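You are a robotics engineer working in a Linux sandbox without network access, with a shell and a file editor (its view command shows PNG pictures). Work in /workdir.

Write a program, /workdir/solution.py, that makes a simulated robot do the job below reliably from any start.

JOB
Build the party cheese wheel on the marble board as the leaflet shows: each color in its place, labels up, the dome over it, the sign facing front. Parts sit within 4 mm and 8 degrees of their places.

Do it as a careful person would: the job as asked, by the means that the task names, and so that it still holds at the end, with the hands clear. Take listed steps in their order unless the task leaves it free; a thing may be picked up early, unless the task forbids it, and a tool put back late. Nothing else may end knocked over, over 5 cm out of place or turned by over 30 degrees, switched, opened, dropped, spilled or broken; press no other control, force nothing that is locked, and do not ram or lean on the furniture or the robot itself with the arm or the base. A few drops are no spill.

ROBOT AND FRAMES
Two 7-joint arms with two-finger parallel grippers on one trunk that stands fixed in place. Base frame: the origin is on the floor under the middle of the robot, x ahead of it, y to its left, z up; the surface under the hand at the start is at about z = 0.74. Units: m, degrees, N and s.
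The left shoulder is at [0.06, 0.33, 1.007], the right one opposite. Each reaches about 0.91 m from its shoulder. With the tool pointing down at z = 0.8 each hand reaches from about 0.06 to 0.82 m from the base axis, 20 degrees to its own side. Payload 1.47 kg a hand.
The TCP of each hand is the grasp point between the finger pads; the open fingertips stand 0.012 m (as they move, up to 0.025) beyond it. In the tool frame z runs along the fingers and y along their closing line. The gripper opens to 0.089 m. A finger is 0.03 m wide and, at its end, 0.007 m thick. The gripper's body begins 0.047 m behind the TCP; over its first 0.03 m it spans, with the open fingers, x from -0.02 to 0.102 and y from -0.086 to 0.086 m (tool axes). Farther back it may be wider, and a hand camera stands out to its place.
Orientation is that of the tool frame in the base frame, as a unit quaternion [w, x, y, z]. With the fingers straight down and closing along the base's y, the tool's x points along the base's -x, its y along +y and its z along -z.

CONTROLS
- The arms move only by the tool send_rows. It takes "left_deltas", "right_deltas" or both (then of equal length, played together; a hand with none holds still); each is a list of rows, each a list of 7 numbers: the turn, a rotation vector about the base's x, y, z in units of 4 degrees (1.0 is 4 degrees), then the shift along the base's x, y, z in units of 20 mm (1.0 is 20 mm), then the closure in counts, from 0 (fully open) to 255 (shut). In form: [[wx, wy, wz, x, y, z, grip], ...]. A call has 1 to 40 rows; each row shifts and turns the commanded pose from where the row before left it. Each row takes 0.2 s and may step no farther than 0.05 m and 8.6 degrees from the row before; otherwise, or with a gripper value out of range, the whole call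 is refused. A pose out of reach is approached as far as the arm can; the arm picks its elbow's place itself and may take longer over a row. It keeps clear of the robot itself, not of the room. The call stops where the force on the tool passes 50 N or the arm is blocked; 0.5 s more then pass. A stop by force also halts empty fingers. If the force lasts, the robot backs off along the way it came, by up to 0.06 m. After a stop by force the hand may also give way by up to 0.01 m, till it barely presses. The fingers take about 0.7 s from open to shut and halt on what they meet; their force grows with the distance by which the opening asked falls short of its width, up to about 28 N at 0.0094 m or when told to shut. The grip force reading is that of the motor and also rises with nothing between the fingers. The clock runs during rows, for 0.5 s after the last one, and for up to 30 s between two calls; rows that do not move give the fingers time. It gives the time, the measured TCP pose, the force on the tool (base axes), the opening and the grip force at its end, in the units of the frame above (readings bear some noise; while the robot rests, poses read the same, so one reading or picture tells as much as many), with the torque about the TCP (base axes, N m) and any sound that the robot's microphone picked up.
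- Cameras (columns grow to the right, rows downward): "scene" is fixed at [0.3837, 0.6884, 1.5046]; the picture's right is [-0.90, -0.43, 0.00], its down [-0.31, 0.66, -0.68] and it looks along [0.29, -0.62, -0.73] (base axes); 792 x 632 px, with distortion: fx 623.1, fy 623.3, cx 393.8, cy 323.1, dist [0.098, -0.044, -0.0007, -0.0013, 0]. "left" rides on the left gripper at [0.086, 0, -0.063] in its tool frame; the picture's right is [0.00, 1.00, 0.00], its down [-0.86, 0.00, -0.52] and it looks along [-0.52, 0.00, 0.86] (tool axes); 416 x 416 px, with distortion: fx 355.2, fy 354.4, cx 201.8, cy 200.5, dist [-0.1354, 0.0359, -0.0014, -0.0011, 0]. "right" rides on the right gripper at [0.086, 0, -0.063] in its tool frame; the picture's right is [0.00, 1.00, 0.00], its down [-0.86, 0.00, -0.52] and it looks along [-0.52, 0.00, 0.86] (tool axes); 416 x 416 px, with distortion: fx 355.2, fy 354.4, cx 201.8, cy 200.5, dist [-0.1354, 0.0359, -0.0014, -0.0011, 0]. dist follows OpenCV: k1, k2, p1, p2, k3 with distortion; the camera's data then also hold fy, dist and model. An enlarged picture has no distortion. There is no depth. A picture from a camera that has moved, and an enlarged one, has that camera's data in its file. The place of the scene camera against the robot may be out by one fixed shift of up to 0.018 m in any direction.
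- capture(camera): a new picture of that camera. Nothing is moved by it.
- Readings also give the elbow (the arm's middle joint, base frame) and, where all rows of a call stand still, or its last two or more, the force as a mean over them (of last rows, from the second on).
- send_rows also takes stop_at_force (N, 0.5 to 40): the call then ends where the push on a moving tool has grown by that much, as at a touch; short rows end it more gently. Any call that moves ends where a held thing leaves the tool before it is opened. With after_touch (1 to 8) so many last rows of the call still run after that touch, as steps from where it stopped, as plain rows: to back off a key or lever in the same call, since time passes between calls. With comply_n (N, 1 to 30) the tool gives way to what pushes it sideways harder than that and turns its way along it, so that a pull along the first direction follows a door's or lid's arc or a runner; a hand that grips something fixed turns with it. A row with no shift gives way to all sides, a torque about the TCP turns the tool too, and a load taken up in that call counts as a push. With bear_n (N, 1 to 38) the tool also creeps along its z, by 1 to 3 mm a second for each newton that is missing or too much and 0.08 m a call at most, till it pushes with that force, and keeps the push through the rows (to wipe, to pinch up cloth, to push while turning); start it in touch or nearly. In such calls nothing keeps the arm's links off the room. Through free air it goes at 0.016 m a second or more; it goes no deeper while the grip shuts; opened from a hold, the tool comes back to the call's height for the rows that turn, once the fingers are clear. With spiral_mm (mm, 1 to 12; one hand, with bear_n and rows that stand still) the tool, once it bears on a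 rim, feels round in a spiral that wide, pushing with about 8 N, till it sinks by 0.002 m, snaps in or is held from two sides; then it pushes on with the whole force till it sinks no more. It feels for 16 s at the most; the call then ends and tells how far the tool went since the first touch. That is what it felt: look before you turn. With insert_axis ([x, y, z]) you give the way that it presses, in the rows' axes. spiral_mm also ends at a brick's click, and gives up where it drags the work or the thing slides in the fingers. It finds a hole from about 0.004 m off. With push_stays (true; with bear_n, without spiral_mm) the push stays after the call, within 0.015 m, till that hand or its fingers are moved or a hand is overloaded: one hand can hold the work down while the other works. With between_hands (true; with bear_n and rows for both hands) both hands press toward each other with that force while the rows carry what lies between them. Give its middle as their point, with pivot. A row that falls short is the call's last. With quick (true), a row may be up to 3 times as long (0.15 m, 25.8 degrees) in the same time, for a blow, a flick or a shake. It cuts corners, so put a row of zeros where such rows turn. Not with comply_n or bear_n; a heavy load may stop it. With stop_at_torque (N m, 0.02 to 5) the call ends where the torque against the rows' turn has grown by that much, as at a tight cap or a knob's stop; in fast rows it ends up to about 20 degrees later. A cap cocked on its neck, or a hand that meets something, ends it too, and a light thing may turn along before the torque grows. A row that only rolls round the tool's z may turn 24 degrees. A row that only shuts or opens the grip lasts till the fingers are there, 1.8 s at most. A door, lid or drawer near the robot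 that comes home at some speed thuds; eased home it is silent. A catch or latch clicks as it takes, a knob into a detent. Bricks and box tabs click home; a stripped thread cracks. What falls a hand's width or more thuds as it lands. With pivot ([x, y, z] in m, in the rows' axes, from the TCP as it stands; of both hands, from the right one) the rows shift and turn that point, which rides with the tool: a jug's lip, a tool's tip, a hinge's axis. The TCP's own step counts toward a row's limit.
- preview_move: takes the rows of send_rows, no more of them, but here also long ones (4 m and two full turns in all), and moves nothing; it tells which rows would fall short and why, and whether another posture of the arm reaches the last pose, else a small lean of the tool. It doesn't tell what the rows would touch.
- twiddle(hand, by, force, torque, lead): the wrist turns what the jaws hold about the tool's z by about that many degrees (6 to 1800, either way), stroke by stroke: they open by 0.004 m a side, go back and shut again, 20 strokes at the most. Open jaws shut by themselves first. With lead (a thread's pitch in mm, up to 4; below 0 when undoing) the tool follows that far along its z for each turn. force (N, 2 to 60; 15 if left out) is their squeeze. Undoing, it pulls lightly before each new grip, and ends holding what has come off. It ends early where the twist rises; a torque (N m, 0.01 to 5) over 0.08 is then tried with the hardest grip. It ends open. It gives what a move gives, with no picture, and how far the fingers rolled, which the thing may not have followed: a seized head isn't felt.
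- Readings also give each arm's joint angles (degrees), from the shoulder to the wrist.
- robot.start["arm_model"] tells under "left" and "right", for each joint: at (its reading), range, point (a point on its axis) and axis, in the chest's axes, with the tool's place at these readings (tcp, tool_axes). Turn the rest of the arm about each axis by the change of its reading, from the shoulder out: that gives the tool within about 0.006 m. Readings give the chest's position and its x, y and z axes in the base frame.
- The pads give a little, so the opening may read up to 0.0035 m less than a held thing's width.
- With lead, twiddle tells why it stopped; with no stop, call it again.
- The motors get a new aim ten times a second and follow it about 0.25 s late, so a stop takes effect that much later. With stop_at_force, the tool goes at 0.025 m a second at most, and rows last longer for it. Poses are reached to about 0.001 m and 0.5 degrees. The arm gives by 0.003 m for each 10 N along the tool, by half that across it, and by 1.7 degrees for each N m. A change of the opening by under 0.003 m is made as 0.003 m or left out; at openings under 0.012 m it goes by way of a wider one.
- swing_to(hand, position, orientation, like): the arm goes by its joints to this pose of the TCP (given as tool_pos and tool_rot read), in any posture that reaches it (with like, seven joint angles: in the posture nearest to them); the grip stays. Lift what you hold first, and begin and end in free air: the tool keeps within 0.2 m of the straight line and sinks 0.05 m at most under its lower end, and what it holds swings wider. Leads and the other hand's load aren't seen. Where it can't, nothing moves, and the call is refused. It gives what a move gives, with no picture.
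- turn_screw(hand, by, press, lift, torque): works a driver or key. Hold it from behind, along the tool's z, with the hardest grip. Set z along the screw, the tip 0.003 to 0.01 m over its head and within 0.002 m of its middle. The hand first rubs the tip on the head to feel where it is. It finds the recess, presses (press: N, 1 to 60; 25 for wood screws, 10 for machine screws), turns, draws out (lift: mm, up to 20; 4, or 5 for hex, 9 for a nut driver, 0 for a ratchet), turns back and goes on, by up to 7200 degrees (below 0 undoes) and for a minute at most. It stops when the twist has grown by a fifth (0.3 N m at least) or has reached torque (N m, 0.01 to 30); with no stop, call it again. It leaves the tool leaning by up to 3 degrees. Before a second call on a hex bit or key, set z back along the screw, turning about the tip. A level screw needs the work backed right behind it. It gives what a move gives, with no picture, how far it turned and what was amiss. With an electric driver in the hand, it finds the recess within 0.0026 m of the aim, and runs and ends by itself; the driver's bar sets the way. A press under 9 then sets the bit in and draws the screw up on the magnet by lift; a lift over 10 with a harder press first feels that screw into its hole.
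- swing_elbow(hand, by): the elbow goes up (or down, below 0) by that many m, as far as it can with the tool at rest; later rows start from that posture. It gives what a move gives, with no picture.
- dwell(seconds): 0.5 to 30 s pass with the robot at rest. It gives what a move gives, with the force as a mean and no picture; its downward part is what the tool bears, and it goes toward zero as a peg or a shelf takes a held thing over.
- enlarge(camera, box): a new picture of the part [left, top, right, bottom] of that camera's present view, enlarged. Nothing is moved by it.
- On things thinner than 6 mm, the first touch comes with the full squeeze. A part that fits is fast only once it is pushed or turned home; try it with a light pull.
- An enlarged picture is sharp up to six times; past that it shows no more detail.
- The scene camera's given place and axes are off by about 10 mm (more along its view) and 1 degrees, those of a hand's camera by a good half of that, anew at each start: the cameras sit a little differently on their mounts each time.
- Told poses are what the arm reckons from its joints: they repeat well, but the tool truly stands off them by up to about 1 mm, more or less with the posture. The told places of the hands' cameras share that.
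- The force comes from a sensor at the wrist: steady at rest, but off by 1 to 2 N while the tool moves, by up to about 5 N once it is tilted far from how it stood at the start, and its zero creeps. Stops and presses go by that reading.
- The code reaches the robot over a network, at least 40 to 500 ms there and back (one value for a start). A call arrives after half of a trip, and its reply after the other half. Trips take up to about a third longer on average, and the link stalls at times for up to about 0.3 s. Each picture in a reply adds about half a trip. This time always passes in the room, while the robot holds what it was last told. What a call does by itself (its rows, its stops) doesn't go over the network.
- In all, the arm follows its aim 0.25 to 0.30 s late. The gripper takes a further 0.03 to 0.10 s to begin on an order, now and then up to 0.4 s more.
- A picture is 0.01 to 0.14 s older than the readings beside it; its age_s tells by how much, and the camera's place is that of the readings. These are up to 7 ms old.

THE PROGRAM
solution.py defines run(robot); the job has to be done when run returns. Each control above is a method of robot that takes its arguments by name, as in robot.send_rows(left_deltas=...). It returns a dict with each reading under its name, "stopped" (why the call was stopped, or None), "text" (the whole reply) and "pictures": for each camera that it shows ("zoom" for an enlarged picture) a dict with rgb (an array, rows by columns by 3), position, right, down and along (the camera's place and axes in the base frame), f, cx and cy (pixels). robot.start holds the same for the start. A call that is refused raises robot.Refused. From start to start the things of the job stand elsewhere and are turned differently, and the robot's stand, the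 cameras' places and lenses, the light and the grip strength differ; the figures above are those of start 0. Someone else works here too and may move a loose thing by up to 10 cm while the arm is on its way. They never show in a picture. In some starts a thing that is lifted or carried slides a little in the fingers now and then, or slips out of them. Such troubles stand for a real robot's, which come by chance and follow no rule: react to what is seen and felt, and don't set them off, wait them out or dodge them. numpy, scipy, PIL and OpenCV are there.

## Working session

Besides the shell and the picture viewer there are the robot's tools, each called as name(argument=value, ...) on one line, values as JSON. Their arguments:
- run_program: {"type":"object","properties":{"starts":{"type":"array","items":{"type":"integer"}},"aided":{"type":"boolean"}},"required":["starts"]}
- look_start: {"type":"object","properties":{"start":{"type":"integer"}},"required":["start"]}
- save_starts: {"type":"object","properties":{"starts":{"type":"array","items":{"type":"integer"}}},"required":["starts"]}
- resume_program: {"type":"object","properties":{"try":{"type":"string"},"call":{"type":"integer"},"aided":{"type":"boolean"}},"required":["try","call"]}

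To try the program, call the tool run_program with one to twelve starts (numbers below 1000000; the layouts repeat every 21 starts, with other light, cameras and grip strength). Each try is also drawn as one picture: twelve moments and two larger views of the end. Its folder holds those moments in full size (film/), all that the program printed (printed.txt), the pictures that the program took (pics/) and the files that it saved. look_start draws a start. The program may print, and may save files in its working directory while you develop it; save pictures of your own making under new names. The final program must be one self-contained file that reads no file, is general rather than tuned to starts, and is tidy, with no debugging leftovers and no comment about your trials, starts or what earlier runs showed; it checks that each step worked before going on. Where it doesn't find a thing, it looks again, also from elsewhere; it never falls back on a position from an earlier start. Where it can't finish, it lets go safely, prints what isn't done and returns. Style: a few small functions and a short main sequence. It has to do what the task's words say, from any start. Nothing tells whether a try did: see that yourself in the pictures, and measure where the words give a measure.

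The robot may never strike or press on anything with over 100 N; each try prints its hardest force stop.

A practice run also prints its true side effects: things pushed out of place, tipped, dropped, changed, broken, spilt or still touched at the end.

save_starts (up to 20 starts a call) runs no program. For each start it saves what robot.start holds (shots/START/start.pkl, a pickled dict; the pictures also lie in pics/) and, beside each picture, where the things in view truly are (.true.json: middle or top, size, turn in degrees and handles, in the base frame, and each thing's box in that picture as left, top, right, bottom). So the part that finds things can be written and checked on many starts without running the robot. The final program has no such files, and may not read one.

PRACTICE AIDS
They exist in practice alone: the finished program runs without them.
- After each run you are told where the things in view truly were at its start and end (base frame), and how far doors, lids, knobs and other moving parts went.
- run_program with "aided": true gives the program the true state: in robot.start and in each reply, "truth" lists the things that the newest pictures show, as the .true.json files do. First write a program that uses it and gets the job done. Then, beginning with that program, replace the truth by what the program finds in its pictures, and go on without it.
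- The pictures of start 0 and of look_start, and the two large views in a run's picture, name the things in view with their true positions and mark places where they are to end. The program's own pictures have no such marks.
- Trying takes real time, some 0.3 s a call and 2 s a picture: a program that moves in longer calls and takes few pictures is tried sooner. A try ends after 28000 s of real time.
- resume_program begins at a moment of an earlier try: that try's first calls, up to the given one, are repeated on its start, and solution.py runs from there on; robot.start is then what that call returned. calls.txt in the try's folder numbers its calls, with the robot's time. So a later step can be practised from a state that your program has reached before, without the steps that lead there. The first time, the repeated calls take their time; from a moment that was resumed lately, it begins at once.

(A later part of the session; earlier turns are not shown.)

```bash
cd /workdir && wc -l src/*.py && cat src/1_geometry.py && cat src/2_*.py
```

```text
  186 src/1_geometry.py
  197 src/2_vision.py
  213 src/3_arm.py
  111 src/4_bench.py
  256 src/5_survey.py
  128 src/6_plan.py
  243 src/7_handling.py
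 1334 total
"""Build the party cheese wheel on the marble board, in the order of the leaflet.

Every thing is known by its shape. The hand cameras are calibrated on the board, the shapes are
found in their pictures, and each part is looked at again before it is gripped, while it is held
and after it is let go. Poses are 4 x 4 matrices in the base frame; units are m and degrees.
"""
import contextlib
import functools
import itertools
from dataclasses import dataclass, field

import cv2
import numpy as np
from numpy.linalg import inv, norm
from scipy.optimize import least_squares, linear_sum_assignment
from scipy.spatial import ConvexHull
from scipy.spatial.transform import Rotation

TABLE = 0.74
UP = np.array([0.0, 0.0, 1.0])


class Trouble(Exception):
    """A step did not work out, and has to be looked at anew."""


class GiveUp(Exception):
    """The job cannot be finished."""


# ---------------------------------------------------------------- poses

def frame(shift=(0, 0, 0), turn=(0, 0, 0)):
    pose = np.eye(4)
    pose[:3, :3] = Rotation.from_rotvec(np.asarray(turn, float), degrees=True).as_matrix()
    pose[:3, 3] = shift
    return pose


def level(x=0.0, y=0.0, z=0.0, yaw=0.0):
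    c, s = np.cos(np.radians(yaw)), np.sin(np.radians(yaw))
    return np.array([[c, -s, 0, x], [s, c, 0, y], [0, 0, 1, z], [0, 0, 0, 1.0]])


def moved(pose, shift):
    return level(*shift) @ pose


def apply(pose, points):
    return points @ pose[:3, :3].T + pose[:3, 3]


def turn_between(a, b):
    """The rotation vector, in base axes, that turns pose a into pose b."""
    return Rotation.from_matrix(b[:3, :3] @ a[:3, :3].T).as_rotvec(degrees=True)


def gap(a, b):
    return norm(b[:3, 3] - a[:3, 3]), norm(turn_between(a, b))


def heading(pose):
    return np.degrees(np.arctan2(-pose[0, 1], pose[1, 1]))


def wrap(angle):
    return (angle + 180) % 360 - 180


def unit(vectors):
    return vectors / np.maximum(norm(vectors, axis=-1, keepdims=True), 1e-12)


# ---------------------------------------------------------------- shapes

def box(xs, ys, zs):
    return np.array(list(itertools.product(xs, ys, zs)), float)


def flat(outline, z):
    return np.column_stack([outline, np.full(len(outline), z)])


def rectangle(x, y, length, width, z):
    return flat([x, y] + np.array([[-1, -1], [1, -1], [1, 1], [-1, 1], [-1, -1]]) * [length / 2, width / 2], z)


def arc(radius, z, half=180.0, steps=32):
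    angles = np.radians(np.linspace(-half, half, steps + 1))
    return flat(radius * np.column_stack([np.cos(angles), np.sin(angles)]), z)


def lathe(*profile):
    return np.vstack([arc(radius, z)[1:] for radius, z in profile])


def drum(radius, bottom, top, rounding):
    shoulder = np.radians([0, 22.5, 45, 67.5, 90])
    return lathe((radius, bottom), *zip(radius - rounding * (1 - np.cos(shoulder)), top - rounding * (1 - np.sin(shoulder))))


def hull_edges(corners):
    """The edges of a convex solid: both ends, and the normals of the two faces that meet there."""
    hull = ConvexHull(corners)
    normals = hull.equations[:, :3]
    for i, others in enumerate(hull.neighbors):
        for k, j in enumerate(others):
            if j > i and normals[i] @ normals[j] < 0.9995:
                yield *corners[np.delete(hull.simplices[i], k)], normals[i], normals[j]


def hull_planes(corners):
    return np.unique(ConvexHull(corners).equations.round(6), axis=0)


def sample_edges(edges, pitch):
    """Points along the edges, and the index of the edge that each lies on."""
    counts = [max(1, round(norm(edge[1] - edge[0]) / pitch)) for edge in edges]
    points = [a + np.outer((np.arange(n) + 0.5) / n, b - a) for (a, b, *_), n in zip(edges, counts)]
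    return np.vstack(points), np.repeat(np.arange(len(edges)), counts)


class Shape:
    """Convex solids with lines marked on their tops. Clear solids hide nothing; unseen ones only take up room."""

    def __init__(self, solids, marks=(), clear=(), unseen=(), pitch=0.003):
        edges = [edge for solid in (*solids, *clear) for edge in hull_edges(solid)]
        lines = [(a, b, UP, UP) for mark in marks for a, b in zip(mark, mark[1:])]
        self.points, index = sample_edges(edges + lines, pitch)
        table = np.array(edges + lines)[index]
        self.tangents = unit(table[:, 1] - table[:, 0])
        self.normals = table[:, 2:]
        self.sharp = (index >= len(edges)) | ((table[:, 2] * table[:, 3]).sum(1) < 0.87)
        self.opaque = [hull_planes(solid) for solid in solids]
        self.bulk = self.opaque + [hull_planes(solid) for solid in (*clear, *unseen)]
        self.corners = np.vstack([*solids, *clear, *unseen])
        skin = np.vstack([self.corners, sample_edges(edges, 0.008)[0]])
        self.skin = skin[np.unique((skin / 0.004).round(), axis=0, return_index=True)[1]]
        seen = np.vstack([*solids, *clear])
        self.middle = (seen.min(0) + seen.max(0)) / 2
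        self.girth = np.sort(np.ptp(seen, axis=0))[0]
        self.radius = norm(seen - self.middle, axis=1).max()
        self.span = norm(self.corners - self.middle, axis=1).max()

    def distance(self, pose, points):
        """How far the points are from the shape, at the least; below zero inside it."""
        local = apply(inv(pose), points)
        far = norm(local - self.middle, axis=1) - self.span
        near = far < 0.05
        if near.any():
            far[near] = np.min([(local[near] @ p[:, :3].T + p[:, 3]).max(1) for p in self.bulk], axis=0)
        return far


def wedge_ring(z, inset=0.0):
    rind = arc(0.0799 - inset, z, np.degrees(np.arcsin((0.0286 - 1.3 * inset) / (0.0799 - inset))), 6)
    return np.vstack([rind, box([0.0281 + inset], np.array([-1, 1]) * (0.0095 - 0.67 * inset), [z])]) - [WEDGE_RADIUS, 0, 0]


def board_shape():
    """The board's origin lies under the middle of the wheel, with x toward the socket."""
    def slab(bottom, top):
        return np.vstack([apply(level(0.018 + 0.11 * x, 0.085 * y, 0, np.degrees(np.arctan2(y, x))), arc(0.0199, z, 45, 4))
                          for x, y, z in box([-1, 1], [-1, 1], [bottom, top])])

    spokes = [apply(level(yaw=22.5 + 45 * k), box([0.031, 0.078], [y], [0.0277])) for k in range(8) for y in (-0.0012, 0.0012)]
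    rings = [arc(0.0845, 0.032, steps=64), arc(0.081, 0.032, steps=64), arc(0.0271, 0.032), arc(0.0232, 0.032)]
    return Shape([slab(0.0015, 0.019), box([SOCKET - 0.0158, SOCKET + 0.0158], [-0.0178, 0.0178], [0.02, 0.0458])],
                 [rectangle(SOCKET, 0, 0.0124, 0.016, 0.046), rectangle(-0.101, 0, 0.0158, 0.1, 0.0201), *spokes, *rings],
                 unseen=[slab(0, 0.02), lathe((0.085, 0.02), (0.085, 0.032))], pitch=0.005)


WEDGE_RADIUS, SOCKET = 0.054, 0.122
BOARD = board_shape()
LEAFLET = Shape([np.vstack([box([x], [-0.21, 0.21], [z]) for x, z in ((0, 0), (0.153, 0.265), (0.155, 0.264), (0.003, 0))])],
                unseen=[box([0.1, 0.195], [-0.21, 0.21], [0, 0.1])], pitch=0.01)
WEDGE = Shape([np.vstack([wedge_ring(0, 0.0015), wedge_ring(0.0026), wedge_ring(0.0417), wedge_ring(0.044, 0.0015)])],
              [rectangle(0.0117, 0, 0.0114, 0.0304, 0.0442)])
JAR = Shape([lathe((0.0205, 0), (0.022, 0.0018), (0.022, 0.049), (0.0206, 0.052)), drum(0.0212, 0.052, 0.064, 0.0023)])
DOME = Shape([drum(0.0148, 0.0914, 0.1087, 0.003)], clear=[drum(0.0896, 0, 0.081, 0.0079)], pitch=0.008)
POST = Shape([box([-0.006, 0.006], [-0.008, 0.008], [0, 0.1003]), box([-0.006, 0.006], [-0.016, 0.016], [0.1003, 0.1158])],
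             [box([x], [-0.016, 0.016], [0.116]) for x in (-0.003, 0.003)])
SIGN = Shape([box([-0.0015, 0.0015], [-0.035, 0.035], [0, 0.058])])
BLOCK = Shape([box([-0.028, 0.028], [-0.07, 0.07], [0, 0.0216])], [rectangle(0, 0.046, 0.014, 0.018, 0.0218)], pitch=0.005)
SIGN_IN_BLOCK = level(0.0006, -0.024, 0.010)
SIGN_IN_POST = level(z=0.104)


# ---------------------------------------------------------------- pictures

# How far a fit may shift (m) and turn (degrees) a shape along and about x, y and z.
ON_TABLE = (0.02, 0.02, 0.0002, 0.1, 0.1, 20)
ANY_WAY = (0.01, 0.01, 0.01, 5, 5, 10)
SEATED = (0.005, 0.005, 0.003, 3, 3, 5)
NEARLY = (0.002, 0.002, 0.001, 0.3, 0.3, 0.5)
IN_HAND = (0.005, 0.0008, 0.005, 1, 8, 1.5)


def hidden(points, eye, solids, swell):
    """Which points the solids, grown by swell, hide from the eye."""
    result = np.zeros(len(points), bool)
    for planes in solids:
        height = points @ planes[:, :3].T + planes[:, 3] - swell
        slope = (eye - points) @ planes[:, :3].T
        crossing = -height / np.where(np.abs(slope) < 1e-12, 1e-12, slope)
        result |= np.where(slope < 0, crossing, 0).max(1).clip(0) < np.where(slope >= 0, crossing, 1).min(1).clip(max=1)
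    return result


class View:
    """An undistorted picture, the true place of its camera, and what is known to block its sight."""

    def __init__(self, picture, mount, screens):
        axes = np.column_stack([picture["right"], picture["down"], picture["along"]])
        self.told = frame(picture["position"], Rotation.from_matrix(axes).as_rotvec(degrees=True))
        self.pose = self.told @ mount
        self.eye = self.pose[:3, 3]
        self.f, self.centre = picture["f"], np.array([picture["cx"], picture["cy"]])
        self.rgb = cv2.GaussianBlur(picture["rgb"].astype(np.float32), (0, 0), 0.8)
        self.size = np.array(self.rgb.shape[1::-1])
        self.screens = list(screens)
        self.tone = np.sqrt(self.rgb / max(self.rgb.mean(), 40.0) + 0.03)
        self.edges = self._edge_map()
        self.solid = self._not_table()

    def _edge_map(self):
        """Edge strength from 0 to 1, with twice the edge's direction as its phase."""
        tone = cv2.GaussianBlur(self.tone, (0, 0), 0.7)
        slope = (cv2.Sobel(tone, cv2.CV_32F, 1, 0) + 1j * cv2.Sobel(tone, cv2.CV_32F, 0, 1)) / 8
        doubled = (slope ** 2).sum(2)
        return doubled / (np.abs(doubled) + 0.012 ** 2)

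    def _not_table(self):
        """From 0 on the blue table top to 1 on everything else."""
        red, green, blue = np.moveaxis(self.rgb + 4, 2, 0)
        blueness = np.minimum((green - red) / (green + red), (blue - green) / (blue + green))
        table = (blueness > 0.05) & (green > 35)
        if table.mean() < 0.02:
            return np.ones_like(green)
        pale = (0.7 - blueness / np.median(blueness[table])) / 0.3
        dark = (0.65 - green / np.median(green[table])) / 0.15
        return np.maximum(pale, dark).clip(0, 1)

    def project(self, points):
        local = (points - self.eye) @ self.pose[:3, :3]
        return self.f * local[..., :2] / np.maximum(local[..., 2:], 1e-3) + self.centre

    def ground(self, pixels, z):
        rays = flat((pixels - self.centre) / self.f, 1) @ self.pose[:3, :3].T
        return self.eye + rays * (z - self.eye[2]) / np.minimum(rays[:, 2:], -0.05)

    def metres_per_pixel(self, points):
        return np.maximum((points - self.eye) @ self.pose[:3, 2], 0.01) / self.f

    def sees(self, points):
        pixels = self.project(points)
        seen = ((pixels > 2) & (pixels < self.size - 3)).all(1)
        for shape, pose in self.screens:
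            eye, local = apply(inv(pose), self.eye), apply(inv(pose), points)
            near = seen & (norm(np.cross(unit(local - eye), shape.middle - eye), axis=1) < shape.radius + 0.002)
            if near.any():
                seen[near] = ~hidden(local[near], eye, shape.opaque, 0.0008)
        return seen

    def at(self, image, pixels):
        x, y = np.moveaxis(np.clip(pixels + 0.5, 0, self.size - 1).astype(int), -1, 0)
        return image[y, x]

    def outline(self, shape, pose):
        """The shape's edge points in sight: places, pixels, outward normals, which of them lie on
        its silhouette, and what share they are of those that face the camera."""
        eye = apply(inv(pose), self.eye)
        facing = np.einsum("nkj,nj->nk", shape.normals, eye - shape.points) > 0
        rim = facing[:, 0] != facing[:, 1]
        index = np.flatnonzero(rim | (facing[:, 0] & shape.sharp))
        index = index[~hidden(shape.points[index], eye, shape.opaque, -1e-4)]
        seen = self.sees(apply(pose, shape.points[index]))
        index = index[seen]
        points = apply(pose, shape.points[index])
        pixels = self.project(points)
        along = unit(self.project(points + 1e-4 * shape.tangents[index] @ pose[:3, :3].T) - pixels)
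        outward = self.project(points + 1e-4 * shape.normals[index].sum(1) @ pose[:3, :3].T) - pixels
        normals = along[:, ::-1] * [1, -1]
        normals[(normals * outward).sum(1) < 0] *= -1
        return points, pixels, normals, rim[index], seen.sum() / max(len(seen), 1)

    def seek_edges(self, pixels, normals, window):
        """For each pixel, how far along its normal the likeliest edge lies, and how clear it is."""
        steps = np.arange(-np.ceil(window) - 1, np.ceil(window) + 1.1, 0.5)
        profile = 0
        for side in (-1.2, 0, 1.2):
            line = (pixels + side * normals[:, ::-1] * [1, -1])[:, None] + steps[:, None] * normals[:, None]
            profile += cv2.remap(self.tone, line.astype(np.float32), None, cv2.INTER_LINEAR, borderMode=cv2.BORDER_REPLICATE) / 3
        slope = norm(profile[:, 2:] - profile[:, :-2], axis=2)
        before, here, after, steps = slope[:, :-2], slope[:, 1:-1], slope[:, 2:], steps[2:-2]
        merit = ((here >= before) & (here > after)) * np.sqrt(here) * np.exp(-(steps / window) ** 2)
        best = np.arange(len(pixels)), merit.argmax(1)
        fine = (before - after)[best] / np.minimum((before - 2 * here + after)[best], -1e-9) / 4
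        return steps[best[1]] + fine.clip(-0.5, 0.5), (merit[best] > 0) * (here[best] / 0.02).clip(0, 1) ** 2


def rate(view, shape, pose, on_table=False, shifts=np.zeros((1, 2))):
    """How well the picture shows the shape there, up to 1, for each shift in pixels."""
    points, pixels, normals, rim, share = view.outline(shape, pose)
    if len(points) < 12 or share < (0.7 if on_table else 0.25 * (len(points) < 60)):
        return np.zeros(len(shifts))
    places = pixels + shifts[:, None]
    score = (view.at(view.edges, places) * (normals @ [1, -1j]) ** 2).real.mean(1)
    if on_table:
        step = normals[rim] * np.maximum(0.0014 / view.metres_per_pixel(points[rim]), 1.5)[:, None]
        contrast = view.at(view.solid, places[:, rim] - step) - view.at(view.solid, places[:, rim] + 2 * step)
        score = (score + contrast.mean(1)) / 2
    return score


def fit(views, shape, pose, slack, window=0.005, axes=np.eye(4)):
    """Move the shape, as far as the slack about the given axes allows, till its edges lie on those seen."""
    pivot = moved(axes, apply(pose, shape.middle) - axes[:3, 3])
    scale = np.r_[slack[:3], np.radians(slack[3:])]
    total = np.zeros(6)
    for reach in np.geomspace(window, 0.0008, 6):
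        rows = []
        for view in views:
            points, pixels, normals, _, _ = view.outline(shape, pose)
            if len(points) < 12:
                continue
            size = view.metres_per_pixel(points)
            offsets, clear = view.seek_edges(pixels, normals, max(2.0, reach / size.mean()))
            ray = -(normals * (pixels - view.centre)).sum(1) / view.f
            push = np.column_stack([normals, ray]) @ view.pose[:3, :3].T @ pivot[:3, :3]
            noise = np.maximum(max(reach / 4, 0.0002), 0.4 * size)
            rows.append(np.column_stack([push / noise[:, None], np.cross(apply(inv(pivot), points), push) / noise[:, None],
                                         offsets * size / noise, clear * min(1, 40 / len(points))]))
        if not rows:
            break
        jacobian, errors, trust = np.split(np.vstack(rows), [6, 7], axis=1)
        jacobian, step = jacobian * scale, np.zeros(6)
        for _ in range(6):
            weights = trust[:, 0] / (1 + (errors[:, 0] - jacobian @ step) ** 2 / 2)
            step = np.linalg.solve(jacobian.T * weights @ jacobian + np.eye(6), jacobian.T @ (weights * errors[:, 0]) - total)
        total += step
        pose = pivot @ frame(step[:3] * scale[:3], step[3:] * slack[3:]) @ inv(pivot) @ pose
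    return pose


def search(view, shape, poses, reach, slack=ON_TABLE, on_table=False, axes=np.eye(4)):
    """The best fit, and its score, of the shape at any of the poses, shifted level by up to reach."""
    middle = apply(poses[0], shape.middle)
    grid = flat(box(*[np.linspace(-reach, reach, 19)] * 2, [0])[:, :2], 0)
    shifts = view.project(middle + grid) - view.project(middle)
    scores = np.array([rate(view, shape, pose, on_table, shifts) for pose in poses])
    fits = [fit([view], shape, moved(poses[k], grid[scores[k].argmax()]), slack, max(0.004, reach / 5), axes)
            for k in np.argsort(-scores.max(1))[:3]]
    return max(((rate(view, shape, pose, on_table)[0], pose) for pose in fits), key=lambda found: found[0])


def spun(shape, rest, point, count):
    """The shape in a resting pose, with its middle over the point, turned every way."""
    middle = apply(rest, shape.middle)
    return [level(*point[:2], 0, yaw) @ moved(rest, [-middle[0], -middle[1], 0]) for yaw in np.arange(count) * 360 / count]


def blobs(view):
    """The pixels in the middle of whatever stands on the table, thickest first, with their thickness."""
    count, labels, stats, _ = cv2.connectedComponentsWithStats((view.solid < 0.5).astype(np.uint8))
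    large = [k for k in range(1, count) if stats[k, cv2.CC_STAT_AREA] > 0.02 * labels.size]
    if not large:
        return
    top = np.zeros(labels.shape, np.uint8)
    cv2.fillConvexPoly(top, cv2.convexHull(cv2.findNonZero(np.isin(labels, large).astype(np.uint8))), 1)
    depth = cv2.distanceTransform(np.pad(top & (view.solid >= 0.5), 1), cv2.DIST_L2, 5)[1:-1, 1:-1]
    ridge = np.where(depth >= cv2.dilate(depth, np.ones((3, 3))) - 0.5, depth, 0)
    while ridge.max() > 1.5:
        pixel = np.array(np.unravel_index(ridge.argmax(), ridge.shape)[::-1])
        size = view.metres_per_pixel(view.ground(pixel[None], TABLE + 0.03))[0]
        yield pixel, 2 * ridge.max() * size
        cv2.circle(ridge, pixel.tolist(), int(max(0.018 / size, 0.8 * ridge.max())), 0, -1)


def colours(view, pose, points):
    """The colours at those of a thing's points that are in sight."""
    points = apply(pose, points)
    return view.at(view.rgb, view.project(points[view.sees(points)]))
```

```bash
cd /workdir && cat src/3_*.py src/4_*.py
```

```text
# ---------------------------------------------------------------- arms

DOWN = frame(turn=(0, 180, 0))
CAMERA = frame((0.086, 0, -0.063), (0, -31.2, 0)) @ level(yaw=90)
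SHOULDER = {"left": np.array([0.06, 0.33, 1.007]), "right": np.array([0.06, -0.33, 1.007])}
UPPER_ARM, FOREARM, WRIST_OFFSET, TOOL_LENGTH = 0.2977, 0.3512, 0.076, 0.247
REACH = 0.638
OPEN = 0.089


def fingertip(opening):
    """How far the fingertips stand beyond the TCP."""
    return np.interp(opening, [0, 0.03, 0.051, 0.061, OPEN], [0.0246, 0.025, 0.0228, 0.0207, 0.012])


class Gripper:
    """The hand at one opening: the shape that its camera sees, and points with the room they need."""
    made = {}

    def __init__(self, opening):
        half, tip = opening / 2, fingertip(opening)
        pad = np.vstack([box([-0.015, 0.015], [half, half + 0.007], [tip - 0.04, tip - 0.003]),
                         box([-0.012, 0.012], [half, half + 0.007], [tip])])
        back = box([-0.011, 0.011], [half + 0.002, half + 0.0135], [tip - 0.048, tip - 0.01])
        link = np.vstack([box([-0.016, 0.016], [half, half + 0.02], [tip - 0.04]), box([-0.016, 0.016], [0.01], [-0.06]),
                          box([-0.012, 0.012], [0.052 + 0.77 * half], [-0.053 - 0.35 * half])])
        fingers = [solid * [1, side, 1] for solid in (pad, back, link) for side in (1, -1)]
        body = [box([-0.024, 0.024], [-0.052, 0.052], [-0.15, -0.05]), box([0.066, 0.106], [-0.016, 0.016], [-0.11, -0.062]),
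                box([-0.056, -0.024], [-0.02, 0.02], [-0.128, -0.088]), box([-0.04, 0.04], [-0.04, 0.04], [-0.29, -0.15])]
        self.shape = Shape(fingers, unseen=body, pitch=0.02)
        parts = [(fingers[:4], 0.004, 0.0), (fingers[4:], 0.012, 0.003), (body, 0.012, 0.01)]
        points = [sample_edges([e for solid in solids for e in hull_edges(solid)], pitch)[0] for solids, pitch, _ in parts]
        self.points = np.vstack(points)
        self.room = np.repeat([room for _, _, room in parts], [len(p) for p in points])

    @classmethod
    def at(cls, opening):
        key = int(round(1000 * min(max(opening, 0), OPEN)))
        if key not in cls.made:
            cls.made[key] = cls(key / 1000)
        return cls.made[key]


def wrist(hand, poses):
    """Where tool poses put the wrist, from the shoulder, and how far they twist the last joint."""
    x, z = poses[..., :3, 0], poses[..., :3, 2]
    flange = poses[..., :3, 3] - TOOL_LENGTH * z - SHOULDER[hand]
    out = unit(flange - (flange * z).sum(-1, keepdims=True) * z)
    return flange - WRIST_OFFSET * out, np.degrees(np.arctan2((np.cross(out, x) * z).sum(-1), (out * x).sum(-1)))


def strain(hand, poses):
    """How awkward tool poses are for an arm; infinite where it should not go."""
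    place, twist = wrist(hand, poses)
    stretch, across, fingers = norm(place, axis=-1), norm(place[..., :2], axis=-1), poses[..., :3, 2]
    outward = unit(place * [1, 1, 0])
    forearm = np.arctan2(across, place[..., 2]) + np.arccos(((FOREARM ** 2 + stretch ** 2 - UPPER_ARM ** 2) / (2 * FOREARM * stretch)).clip(-1, 1))
    bend = np.degrees(np.arctan2((fingers * outward).sum(-1), fingers[..., 2]) % (2 * np.pi) - forearm) - 12.7
    skew = np.degrees(np.arcsin(np.cross(outward, fingers)[..., 2].clip(-1, 1)))
    able = (stretch < REACH) & (across > 0.15) & (place[..., 0] > 0.03) & (np.abs(twist) < 160) & (fingers[..., 2] < -0.4) & (bend > -20)
    excess = [(stretch - 0.57) / 0.05, (np.abs(twist) - 120) / 30, (0.25 - across) / 0.08, (15 - bend) / 30, (np.abs(skew) - 20) / 30]
    return np.where(able, (np.clip(excess, 0, None) ** 2).sum(0), np.inf)


def drawn_in(hand, pose):
    """The pose, shifted level by as little as brings it comfortably into reach."""
    for _ in range(40):
        place, _ = wrist(hand, pose)
        sign = int(norm(place[:2]) < 0.14) - int(norm(place) > REACH)
        if not sign:
            break
        pose = moved(pose, 0.005 * sign * unit(place * [1, 1, 0]))
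    return pose


def line(hand, start, end):
    """Poses on the way from start to end, turning the way round that the wrist allows."""
    yaw = wrap(heading(end) - heading(start))
    tilt = turn_between(start, level(yaw=-yaw) @ end)
    ways = []
    for spin in (yaw, yaw - np.copysign(360, yaw)):
        count = int(max(gap(start, end)[0] / 0.015, np.hypot(spin, 1.5 * norm(tilt)) / 7) + 0.999)
        way = [level(*(start[:3, 3] + t * (end - start)[:3, 3]), spin * t) @ frame(turn=tilt * t) @ moved(start, -start[:3, 3])
               for t in np.linspace(0, 1, count + 1)]
        if np.abs(np.diff(wrist(hand, np.array(way))[1])).max(initial=0) < 180:
            return way[1:]
        ways.append(way[1:])
    return ways[0]


class Arm:
    """One arm, its gripper and its camera. The grip is the tool's pose in the frame of the load."""

    def __init__(self, robot, hand):
        self.robot, self.hand, self.state = robot, hand, robot.start
        self.closure = 0.0
        self.load = self.grip = self.width = None
        self.mount = np.eye(4)
        self.model = {key: np.array(value) for key, value in robot.start["arm_model"][hand].items()}
        self.home = level(0.42, 1.4 * SHOULDER[hand][1], 1.06, 180) @ DOWN

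    @property
    def pose(self):
        w, x, y, z = self.state[self.hand + "_tool_rot"]
        return frame(self.state[self.hand + "_tool_pos"], Rotation.from_quat([x, y, z, w]).as_rotvec(degrees=True))

    @property
    def opening(self):
        return self.state[self.hand + "_width"]

    @property
    def holds(self):
        return self.load is not None and self.opening > self.width - 0.006

    def linkage(self, joints):
        """The tool's pose at these joint angles, and how a degree of each joint shifts and turns it."""
        pose, lines = level(*self.state["chest position"]), []
        for point, axis, angle in zip(self.model["point"], self.model["axis"], joints - self.model["at"]):
            lines.append((apply(pose, point), pose[:3, :3] @ axis))
            pose = pose @ frame(point, axis * angle) @ level(*-point)
        tool = pose @ frame(self.model["tcp"], Rotation.from_matrix(self.model["tool_axes"].T).as_rotvec(degrees=True))
        points, axes = np.swapaxes(lines, 0, 1)
        return tool, np.hstack([np.radians(np.cross(axes, tool[:3, 3] - points)), axes]).T

    def postures(self, poses):
        """Joint angles that pass smoothly through the poses, eased toward a high elbow and away from the limits."""
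        exact, steady, eased = np.repeat([1e5, 300], 3), np.array([1, 1, 1, 1, 0.5, 0.5, 0.1]), np.array([0, 0, 0.45, 0, 0.4, 0, 0])
        joints = np.array(self.state[self.hand + "_joint angles"])
        for count, pose in enumerate(poses):
            last, ease = joints, eased * (count > 0)
            for _ in range(4):
                tool, slopes = self.linkage(joints)
                excess = joints - joints.clip(*(self.model["range"] + [10, -10]).T)
                rows = np.vstack([slopes * exact[:, None], np.diag(steady), np.diag(ease), np.diag(3.0 * (excess != 0))])
                wanted = np.r_[np.r_[(pose - tool)[:3, 3], turn_between(tool, pose)] * exact, (last - joints) * steady, -joints * ease, -3 * excess]
                step = np.linalg.lstsq(rows, wanted, rcond=None)[0]
                joints = joints + step / max(1, norm(step) / 20)
            yield joints

    def send(self, steps, **options):
        """Play steps of (turn, shift); tell whether they ran to their end."""
        rows = [[*map(float, np.r_[turn] / 4), *map(float, np.r_[shift] / 0.02), self.closure] for turn, shift in steps]
        self.state = self.robot.send_rows(**{self.hand + "_deltas": rows}, **options)
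        return not self.state["stopped"]

    def rest(self, rows=2, **options):
        return self.send([(np.zeros(3), np.zeros(3))] * rows, **options)

    def set_opening(self, opening):
        self.closure = float(np.clip(255 * (1 - opening / OPEN), 0, 255))
        self.rest(1)

    def shift_to(self, pose, step=0.012, **options):
        """A short, straight move; tell whether it ran to its end."""
        start = self.pose
        distance, angle = gap(start, pose)
        count = min(int(max(distance / step, angle / 6)) + 1, 38)
        piece = turn_between(start, pose) / count, (pose - start)[:3, 3] / count
        return self.send([piece] * count + [(np.zeros(3), np.zeros(3))] * 2, **options)

    def aim(self, pose, point):
        """Shift to a pose, and then finely, till a point that rides on the tool is where that pose puts it."""
        arrived = self.shift_to(pose)
        for _ in range(2):
            error = apply(pose, point) - apply(self.pose, point)
            if arrived and norm(error[:2]) > 0.0004:
                arrived = self.shift_to(moved(self.pose, 0.6 * error))
        if not arrived:
            raise Trouble("the hand was stopped")

    def lower(self, depth):
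        """Go straight down; tell whether that went without a touch."""
        return self.shift_to(moved(self.pose, -depth * UP), 0.005, stop_at_force=5)

    def rise(self, height):
        if not self.shift_to(moved(self.pose, height * UP)):
            raise Trouble("the hand was stopped as it rose")

    def swing(self, pose, posture):
        """Go to a pose by the joints, or straight where that is refused."""
        x, y, z, w = Rotation.from_matrix(pose[:3, :3]).as_quat().tolist()
        try:
            self.state = self.robot.swing_to(hand=self.hand, position=pose[:3, 3].tolist(), orientation=[w, x, y, z], like=posture.tolist())
        except self.robot.Refused:
            self.shift_to(pose, 0.03)
        if self.state["stopped"]:
            raise Trouble("the arm was stopped on its way")

    def picture(self, target=None, radius=0.0):
        """What the camera sees, enlarged to the given radius round a target if there is one."""
        left = top = 0.0
        side = 416.0
        if target is not None:
            local = apply(inv(self.pose @ CAMERA @ self.mount), target)
            lens = self.robot.start["pictures"][self.hand]
            ray, depth = local[:2] / max(local[2], 0.03), max(local[2], 0.03)
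            middle = lens["f"] * ray / (1 - lens["dist"][0] * ray @ ray) + [lens["cx"], lens["cy"]]
            side = np.clip(2 * lens["f"] * radius / depth, 70, 416)
            left, top = np.clip(middle - side / 2, 0, 416 - side)
        reply = self.robot.enlarge(camera=self.hand, box=[int(v) for v in (left, top, left + side, top + side)])
        return View(reply["pictures"]["zoom"], self.mount, [(Gripper.at(self.opening).shape, self.pose)])


def viewpoints(hand, target, distance, slants=range(0, 60, 8), bearing=0, rolls=range(-180, 180, 15)):
    """Tool poses in reach whose camera faces the target: slant by slant, and the easiest roll first."""
    x, y = (target - SHOULDER[hand])[:2]
    for slant in slants:
        aim = level(*target, np.degrees(np.arctan2(y, x)) + bearing) @ frame(turn=(0, -slant, 0))
        poses = np.array([aim @ level(yaw=180 + roll) @ DOWN @ level(z=-distance, yaw=90) @ inv(CAMERA) for roll in rolls])
        costs = strain(hand, poses)
        yield from (poses[k] for k in np.argsort(costs + poses[:, 2, 2]) if costs[k] < 2)


# ---------------------------------------------------------------- the table and the ways over it

@dataclass(eq=False)
class Thing:
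    name: str
    shape: Shape
    pose: np.ndarray
    tints: list = field(default_factory=list)

    @property
    def middle(self):
        return apply(self.pose, self.shape.middle)

    @property
    def upright(self):
        return self.pose[2, 2] > 0.95


class Bench:
    """The arms, and the things that are known to be on the table."""

    def __init__(self, robot):
        self.arms = [Arm(robot, "left"), Arm(robot, "right")]
        self.things = []
        self.last_seen = {}

    def get(self, name):
        return next((thing for thing in self.things if thing.name == name), None)

    def forget(self, *things):
        self.last_seen.update({thing.name: thing.middle for thing in things if thing})
        self.things = [thing for thing in self.things if thing not in things]

    def nearest_arm(self, point):
        return self.arms[int(point[1] < 0)]

    def screened(self, view, but=None):
        """The view, with all known things but one as blocks to its sight."""
        view.screens[1:] = [(thing.shape, thing.pose) for thing in self.things if thing is not but]
        return view

    def clearance(self, tool, opening, load=None, grip=None):
        """The room round the hand at a tool pose, leaving out the load; with a grip, also round the load."""
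        hand = Gripper.at(opening)
        points, room = apply(tool, hand.points), hand.room
        if grip is not None:
            points = np.vstack([points, apply(tool @ inv(grip), load.shape.skin)])
            room = np.r_[room, np.zeros(len(load.shape.skin))]
        gaps = [(points[:, 2] - TABLE - room).min()]
        for thing in self.things:
            if thing is not load and norm(points - thing.middle, axis=1).min() < thing.shape.span + 0.05:
                gaps.append((thing.shape.distance(thing.pose, points) - room).min())
                gaps.append(hand.shape.distance(tool, apply(thing.pose, thing.shape.skin)).min())
        return min(gaps)

    def is_clear(self, arm, tool):
        return self.clearance(tool, arm.opening, arm.load, arm.grip) > 0.012

    def way(self, arm, goal):
        """The lowest clear way to a tool pose: up, across and down. An empty hand goes far ways above everything."""
        start = arm.pose
        lowest = min(start[2, 3], goal[2, 3]) if arm.load or gap(start, goal)[0] < 0.05 else TABLE + 0.16
        for height in np.arange(lowest, 1.2, 0.015):
            ends = [moved(pose, UP * max(0, height - pose[2, 3])) for pose in (start, goal)]
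            across = [drawn_in(arm.hand, pose) for pose in line(arm.hand, *ends)]
            if all(self.is_clear(arm, pose) for pose in across[:-1]):
                return [start, *line(arm.hand, start, ends[0]), *across, *line(arm.hand, [ends[0], *across][-1], goal)]
        raise Trouble("there is no clear way for the arm")

    def keeps_to(self, arm, poses, postures):
        """Whether one swing from the first posture to the last stays near the poses and clear of things."""
        marks = np.array([[0, 0, 0.03], [0.1, 0, -0.06], [0, 0, -0.15]])
        tools = [arm.linkage(joints)[0] for joints in np.linspace(postures[0], postures[-1], len(poses))]
        strays = [norm(apply(tool, marks) - apply(pose, marks), axis=1).max() for tool, pose in zip(tools, poses)]
        return max(strays) < 0.035 and all(stray < 0.003 or self.clearance(tool, arm.opening, arm.load, arm.grip) > 0.008 + stray / 4
                                           for tool, stray in zip(tools, strays))

    def travel(self, arm, goal):
        """Take an arm to a tool pose in as few swings as are safe. With a load they are short, and so slow."""
        poses = self.way(arm, goal)
        postures, at = list(arm.postures(poses)), 0
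        while at < len(poses) - 1:
            ends = range(min(at + (10 if arm.load else 30), len(poses) - 1), at + 1, -1)
            at = next((end for end in ends if self.keeps_to(arm, poses[at:end + 1], postures[at:end + 1])), at + 1)
            arm.swing(poses[at], postures[at])
        arm.rest()

    def park(self, arm):
        if gap(arm.pose, arm.home)[0] > 0.02:
            self.travel(arm, arm.home)

    def go(self, arm, goal):
        """Take an arm to a tool pose, with the other one out of its way."""
        self.park(self.arms[1 - self.arms.index(arm)])
        self.travel(arm, goal)

    def face(self, arm, target, distance, **how):
        """Aim the camera at the target; tell whether there was a pose for that."""
        for pose in viewpoints(arm.hand, target, distance, **how):
            if self.clearance(pose, arm.opening) > 0.03:
                self.go(arm, pose)
                return True
        return False

    def overlook(self, arm, x, y):
        """A picture from high above a place."""
        bearing = np.degrees(np.arctan2(y - SHOULDER[arm.hand][1], x - SHOULDER[arm.hand][0]))
        self.go(arm, drawn_in(arm.hand, level(x, y, TABLE + 0.44, 180 + bearing) @ DOWN @ level(yaw=90) @ inv(CAMERA)))
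        return arm.picture()
```

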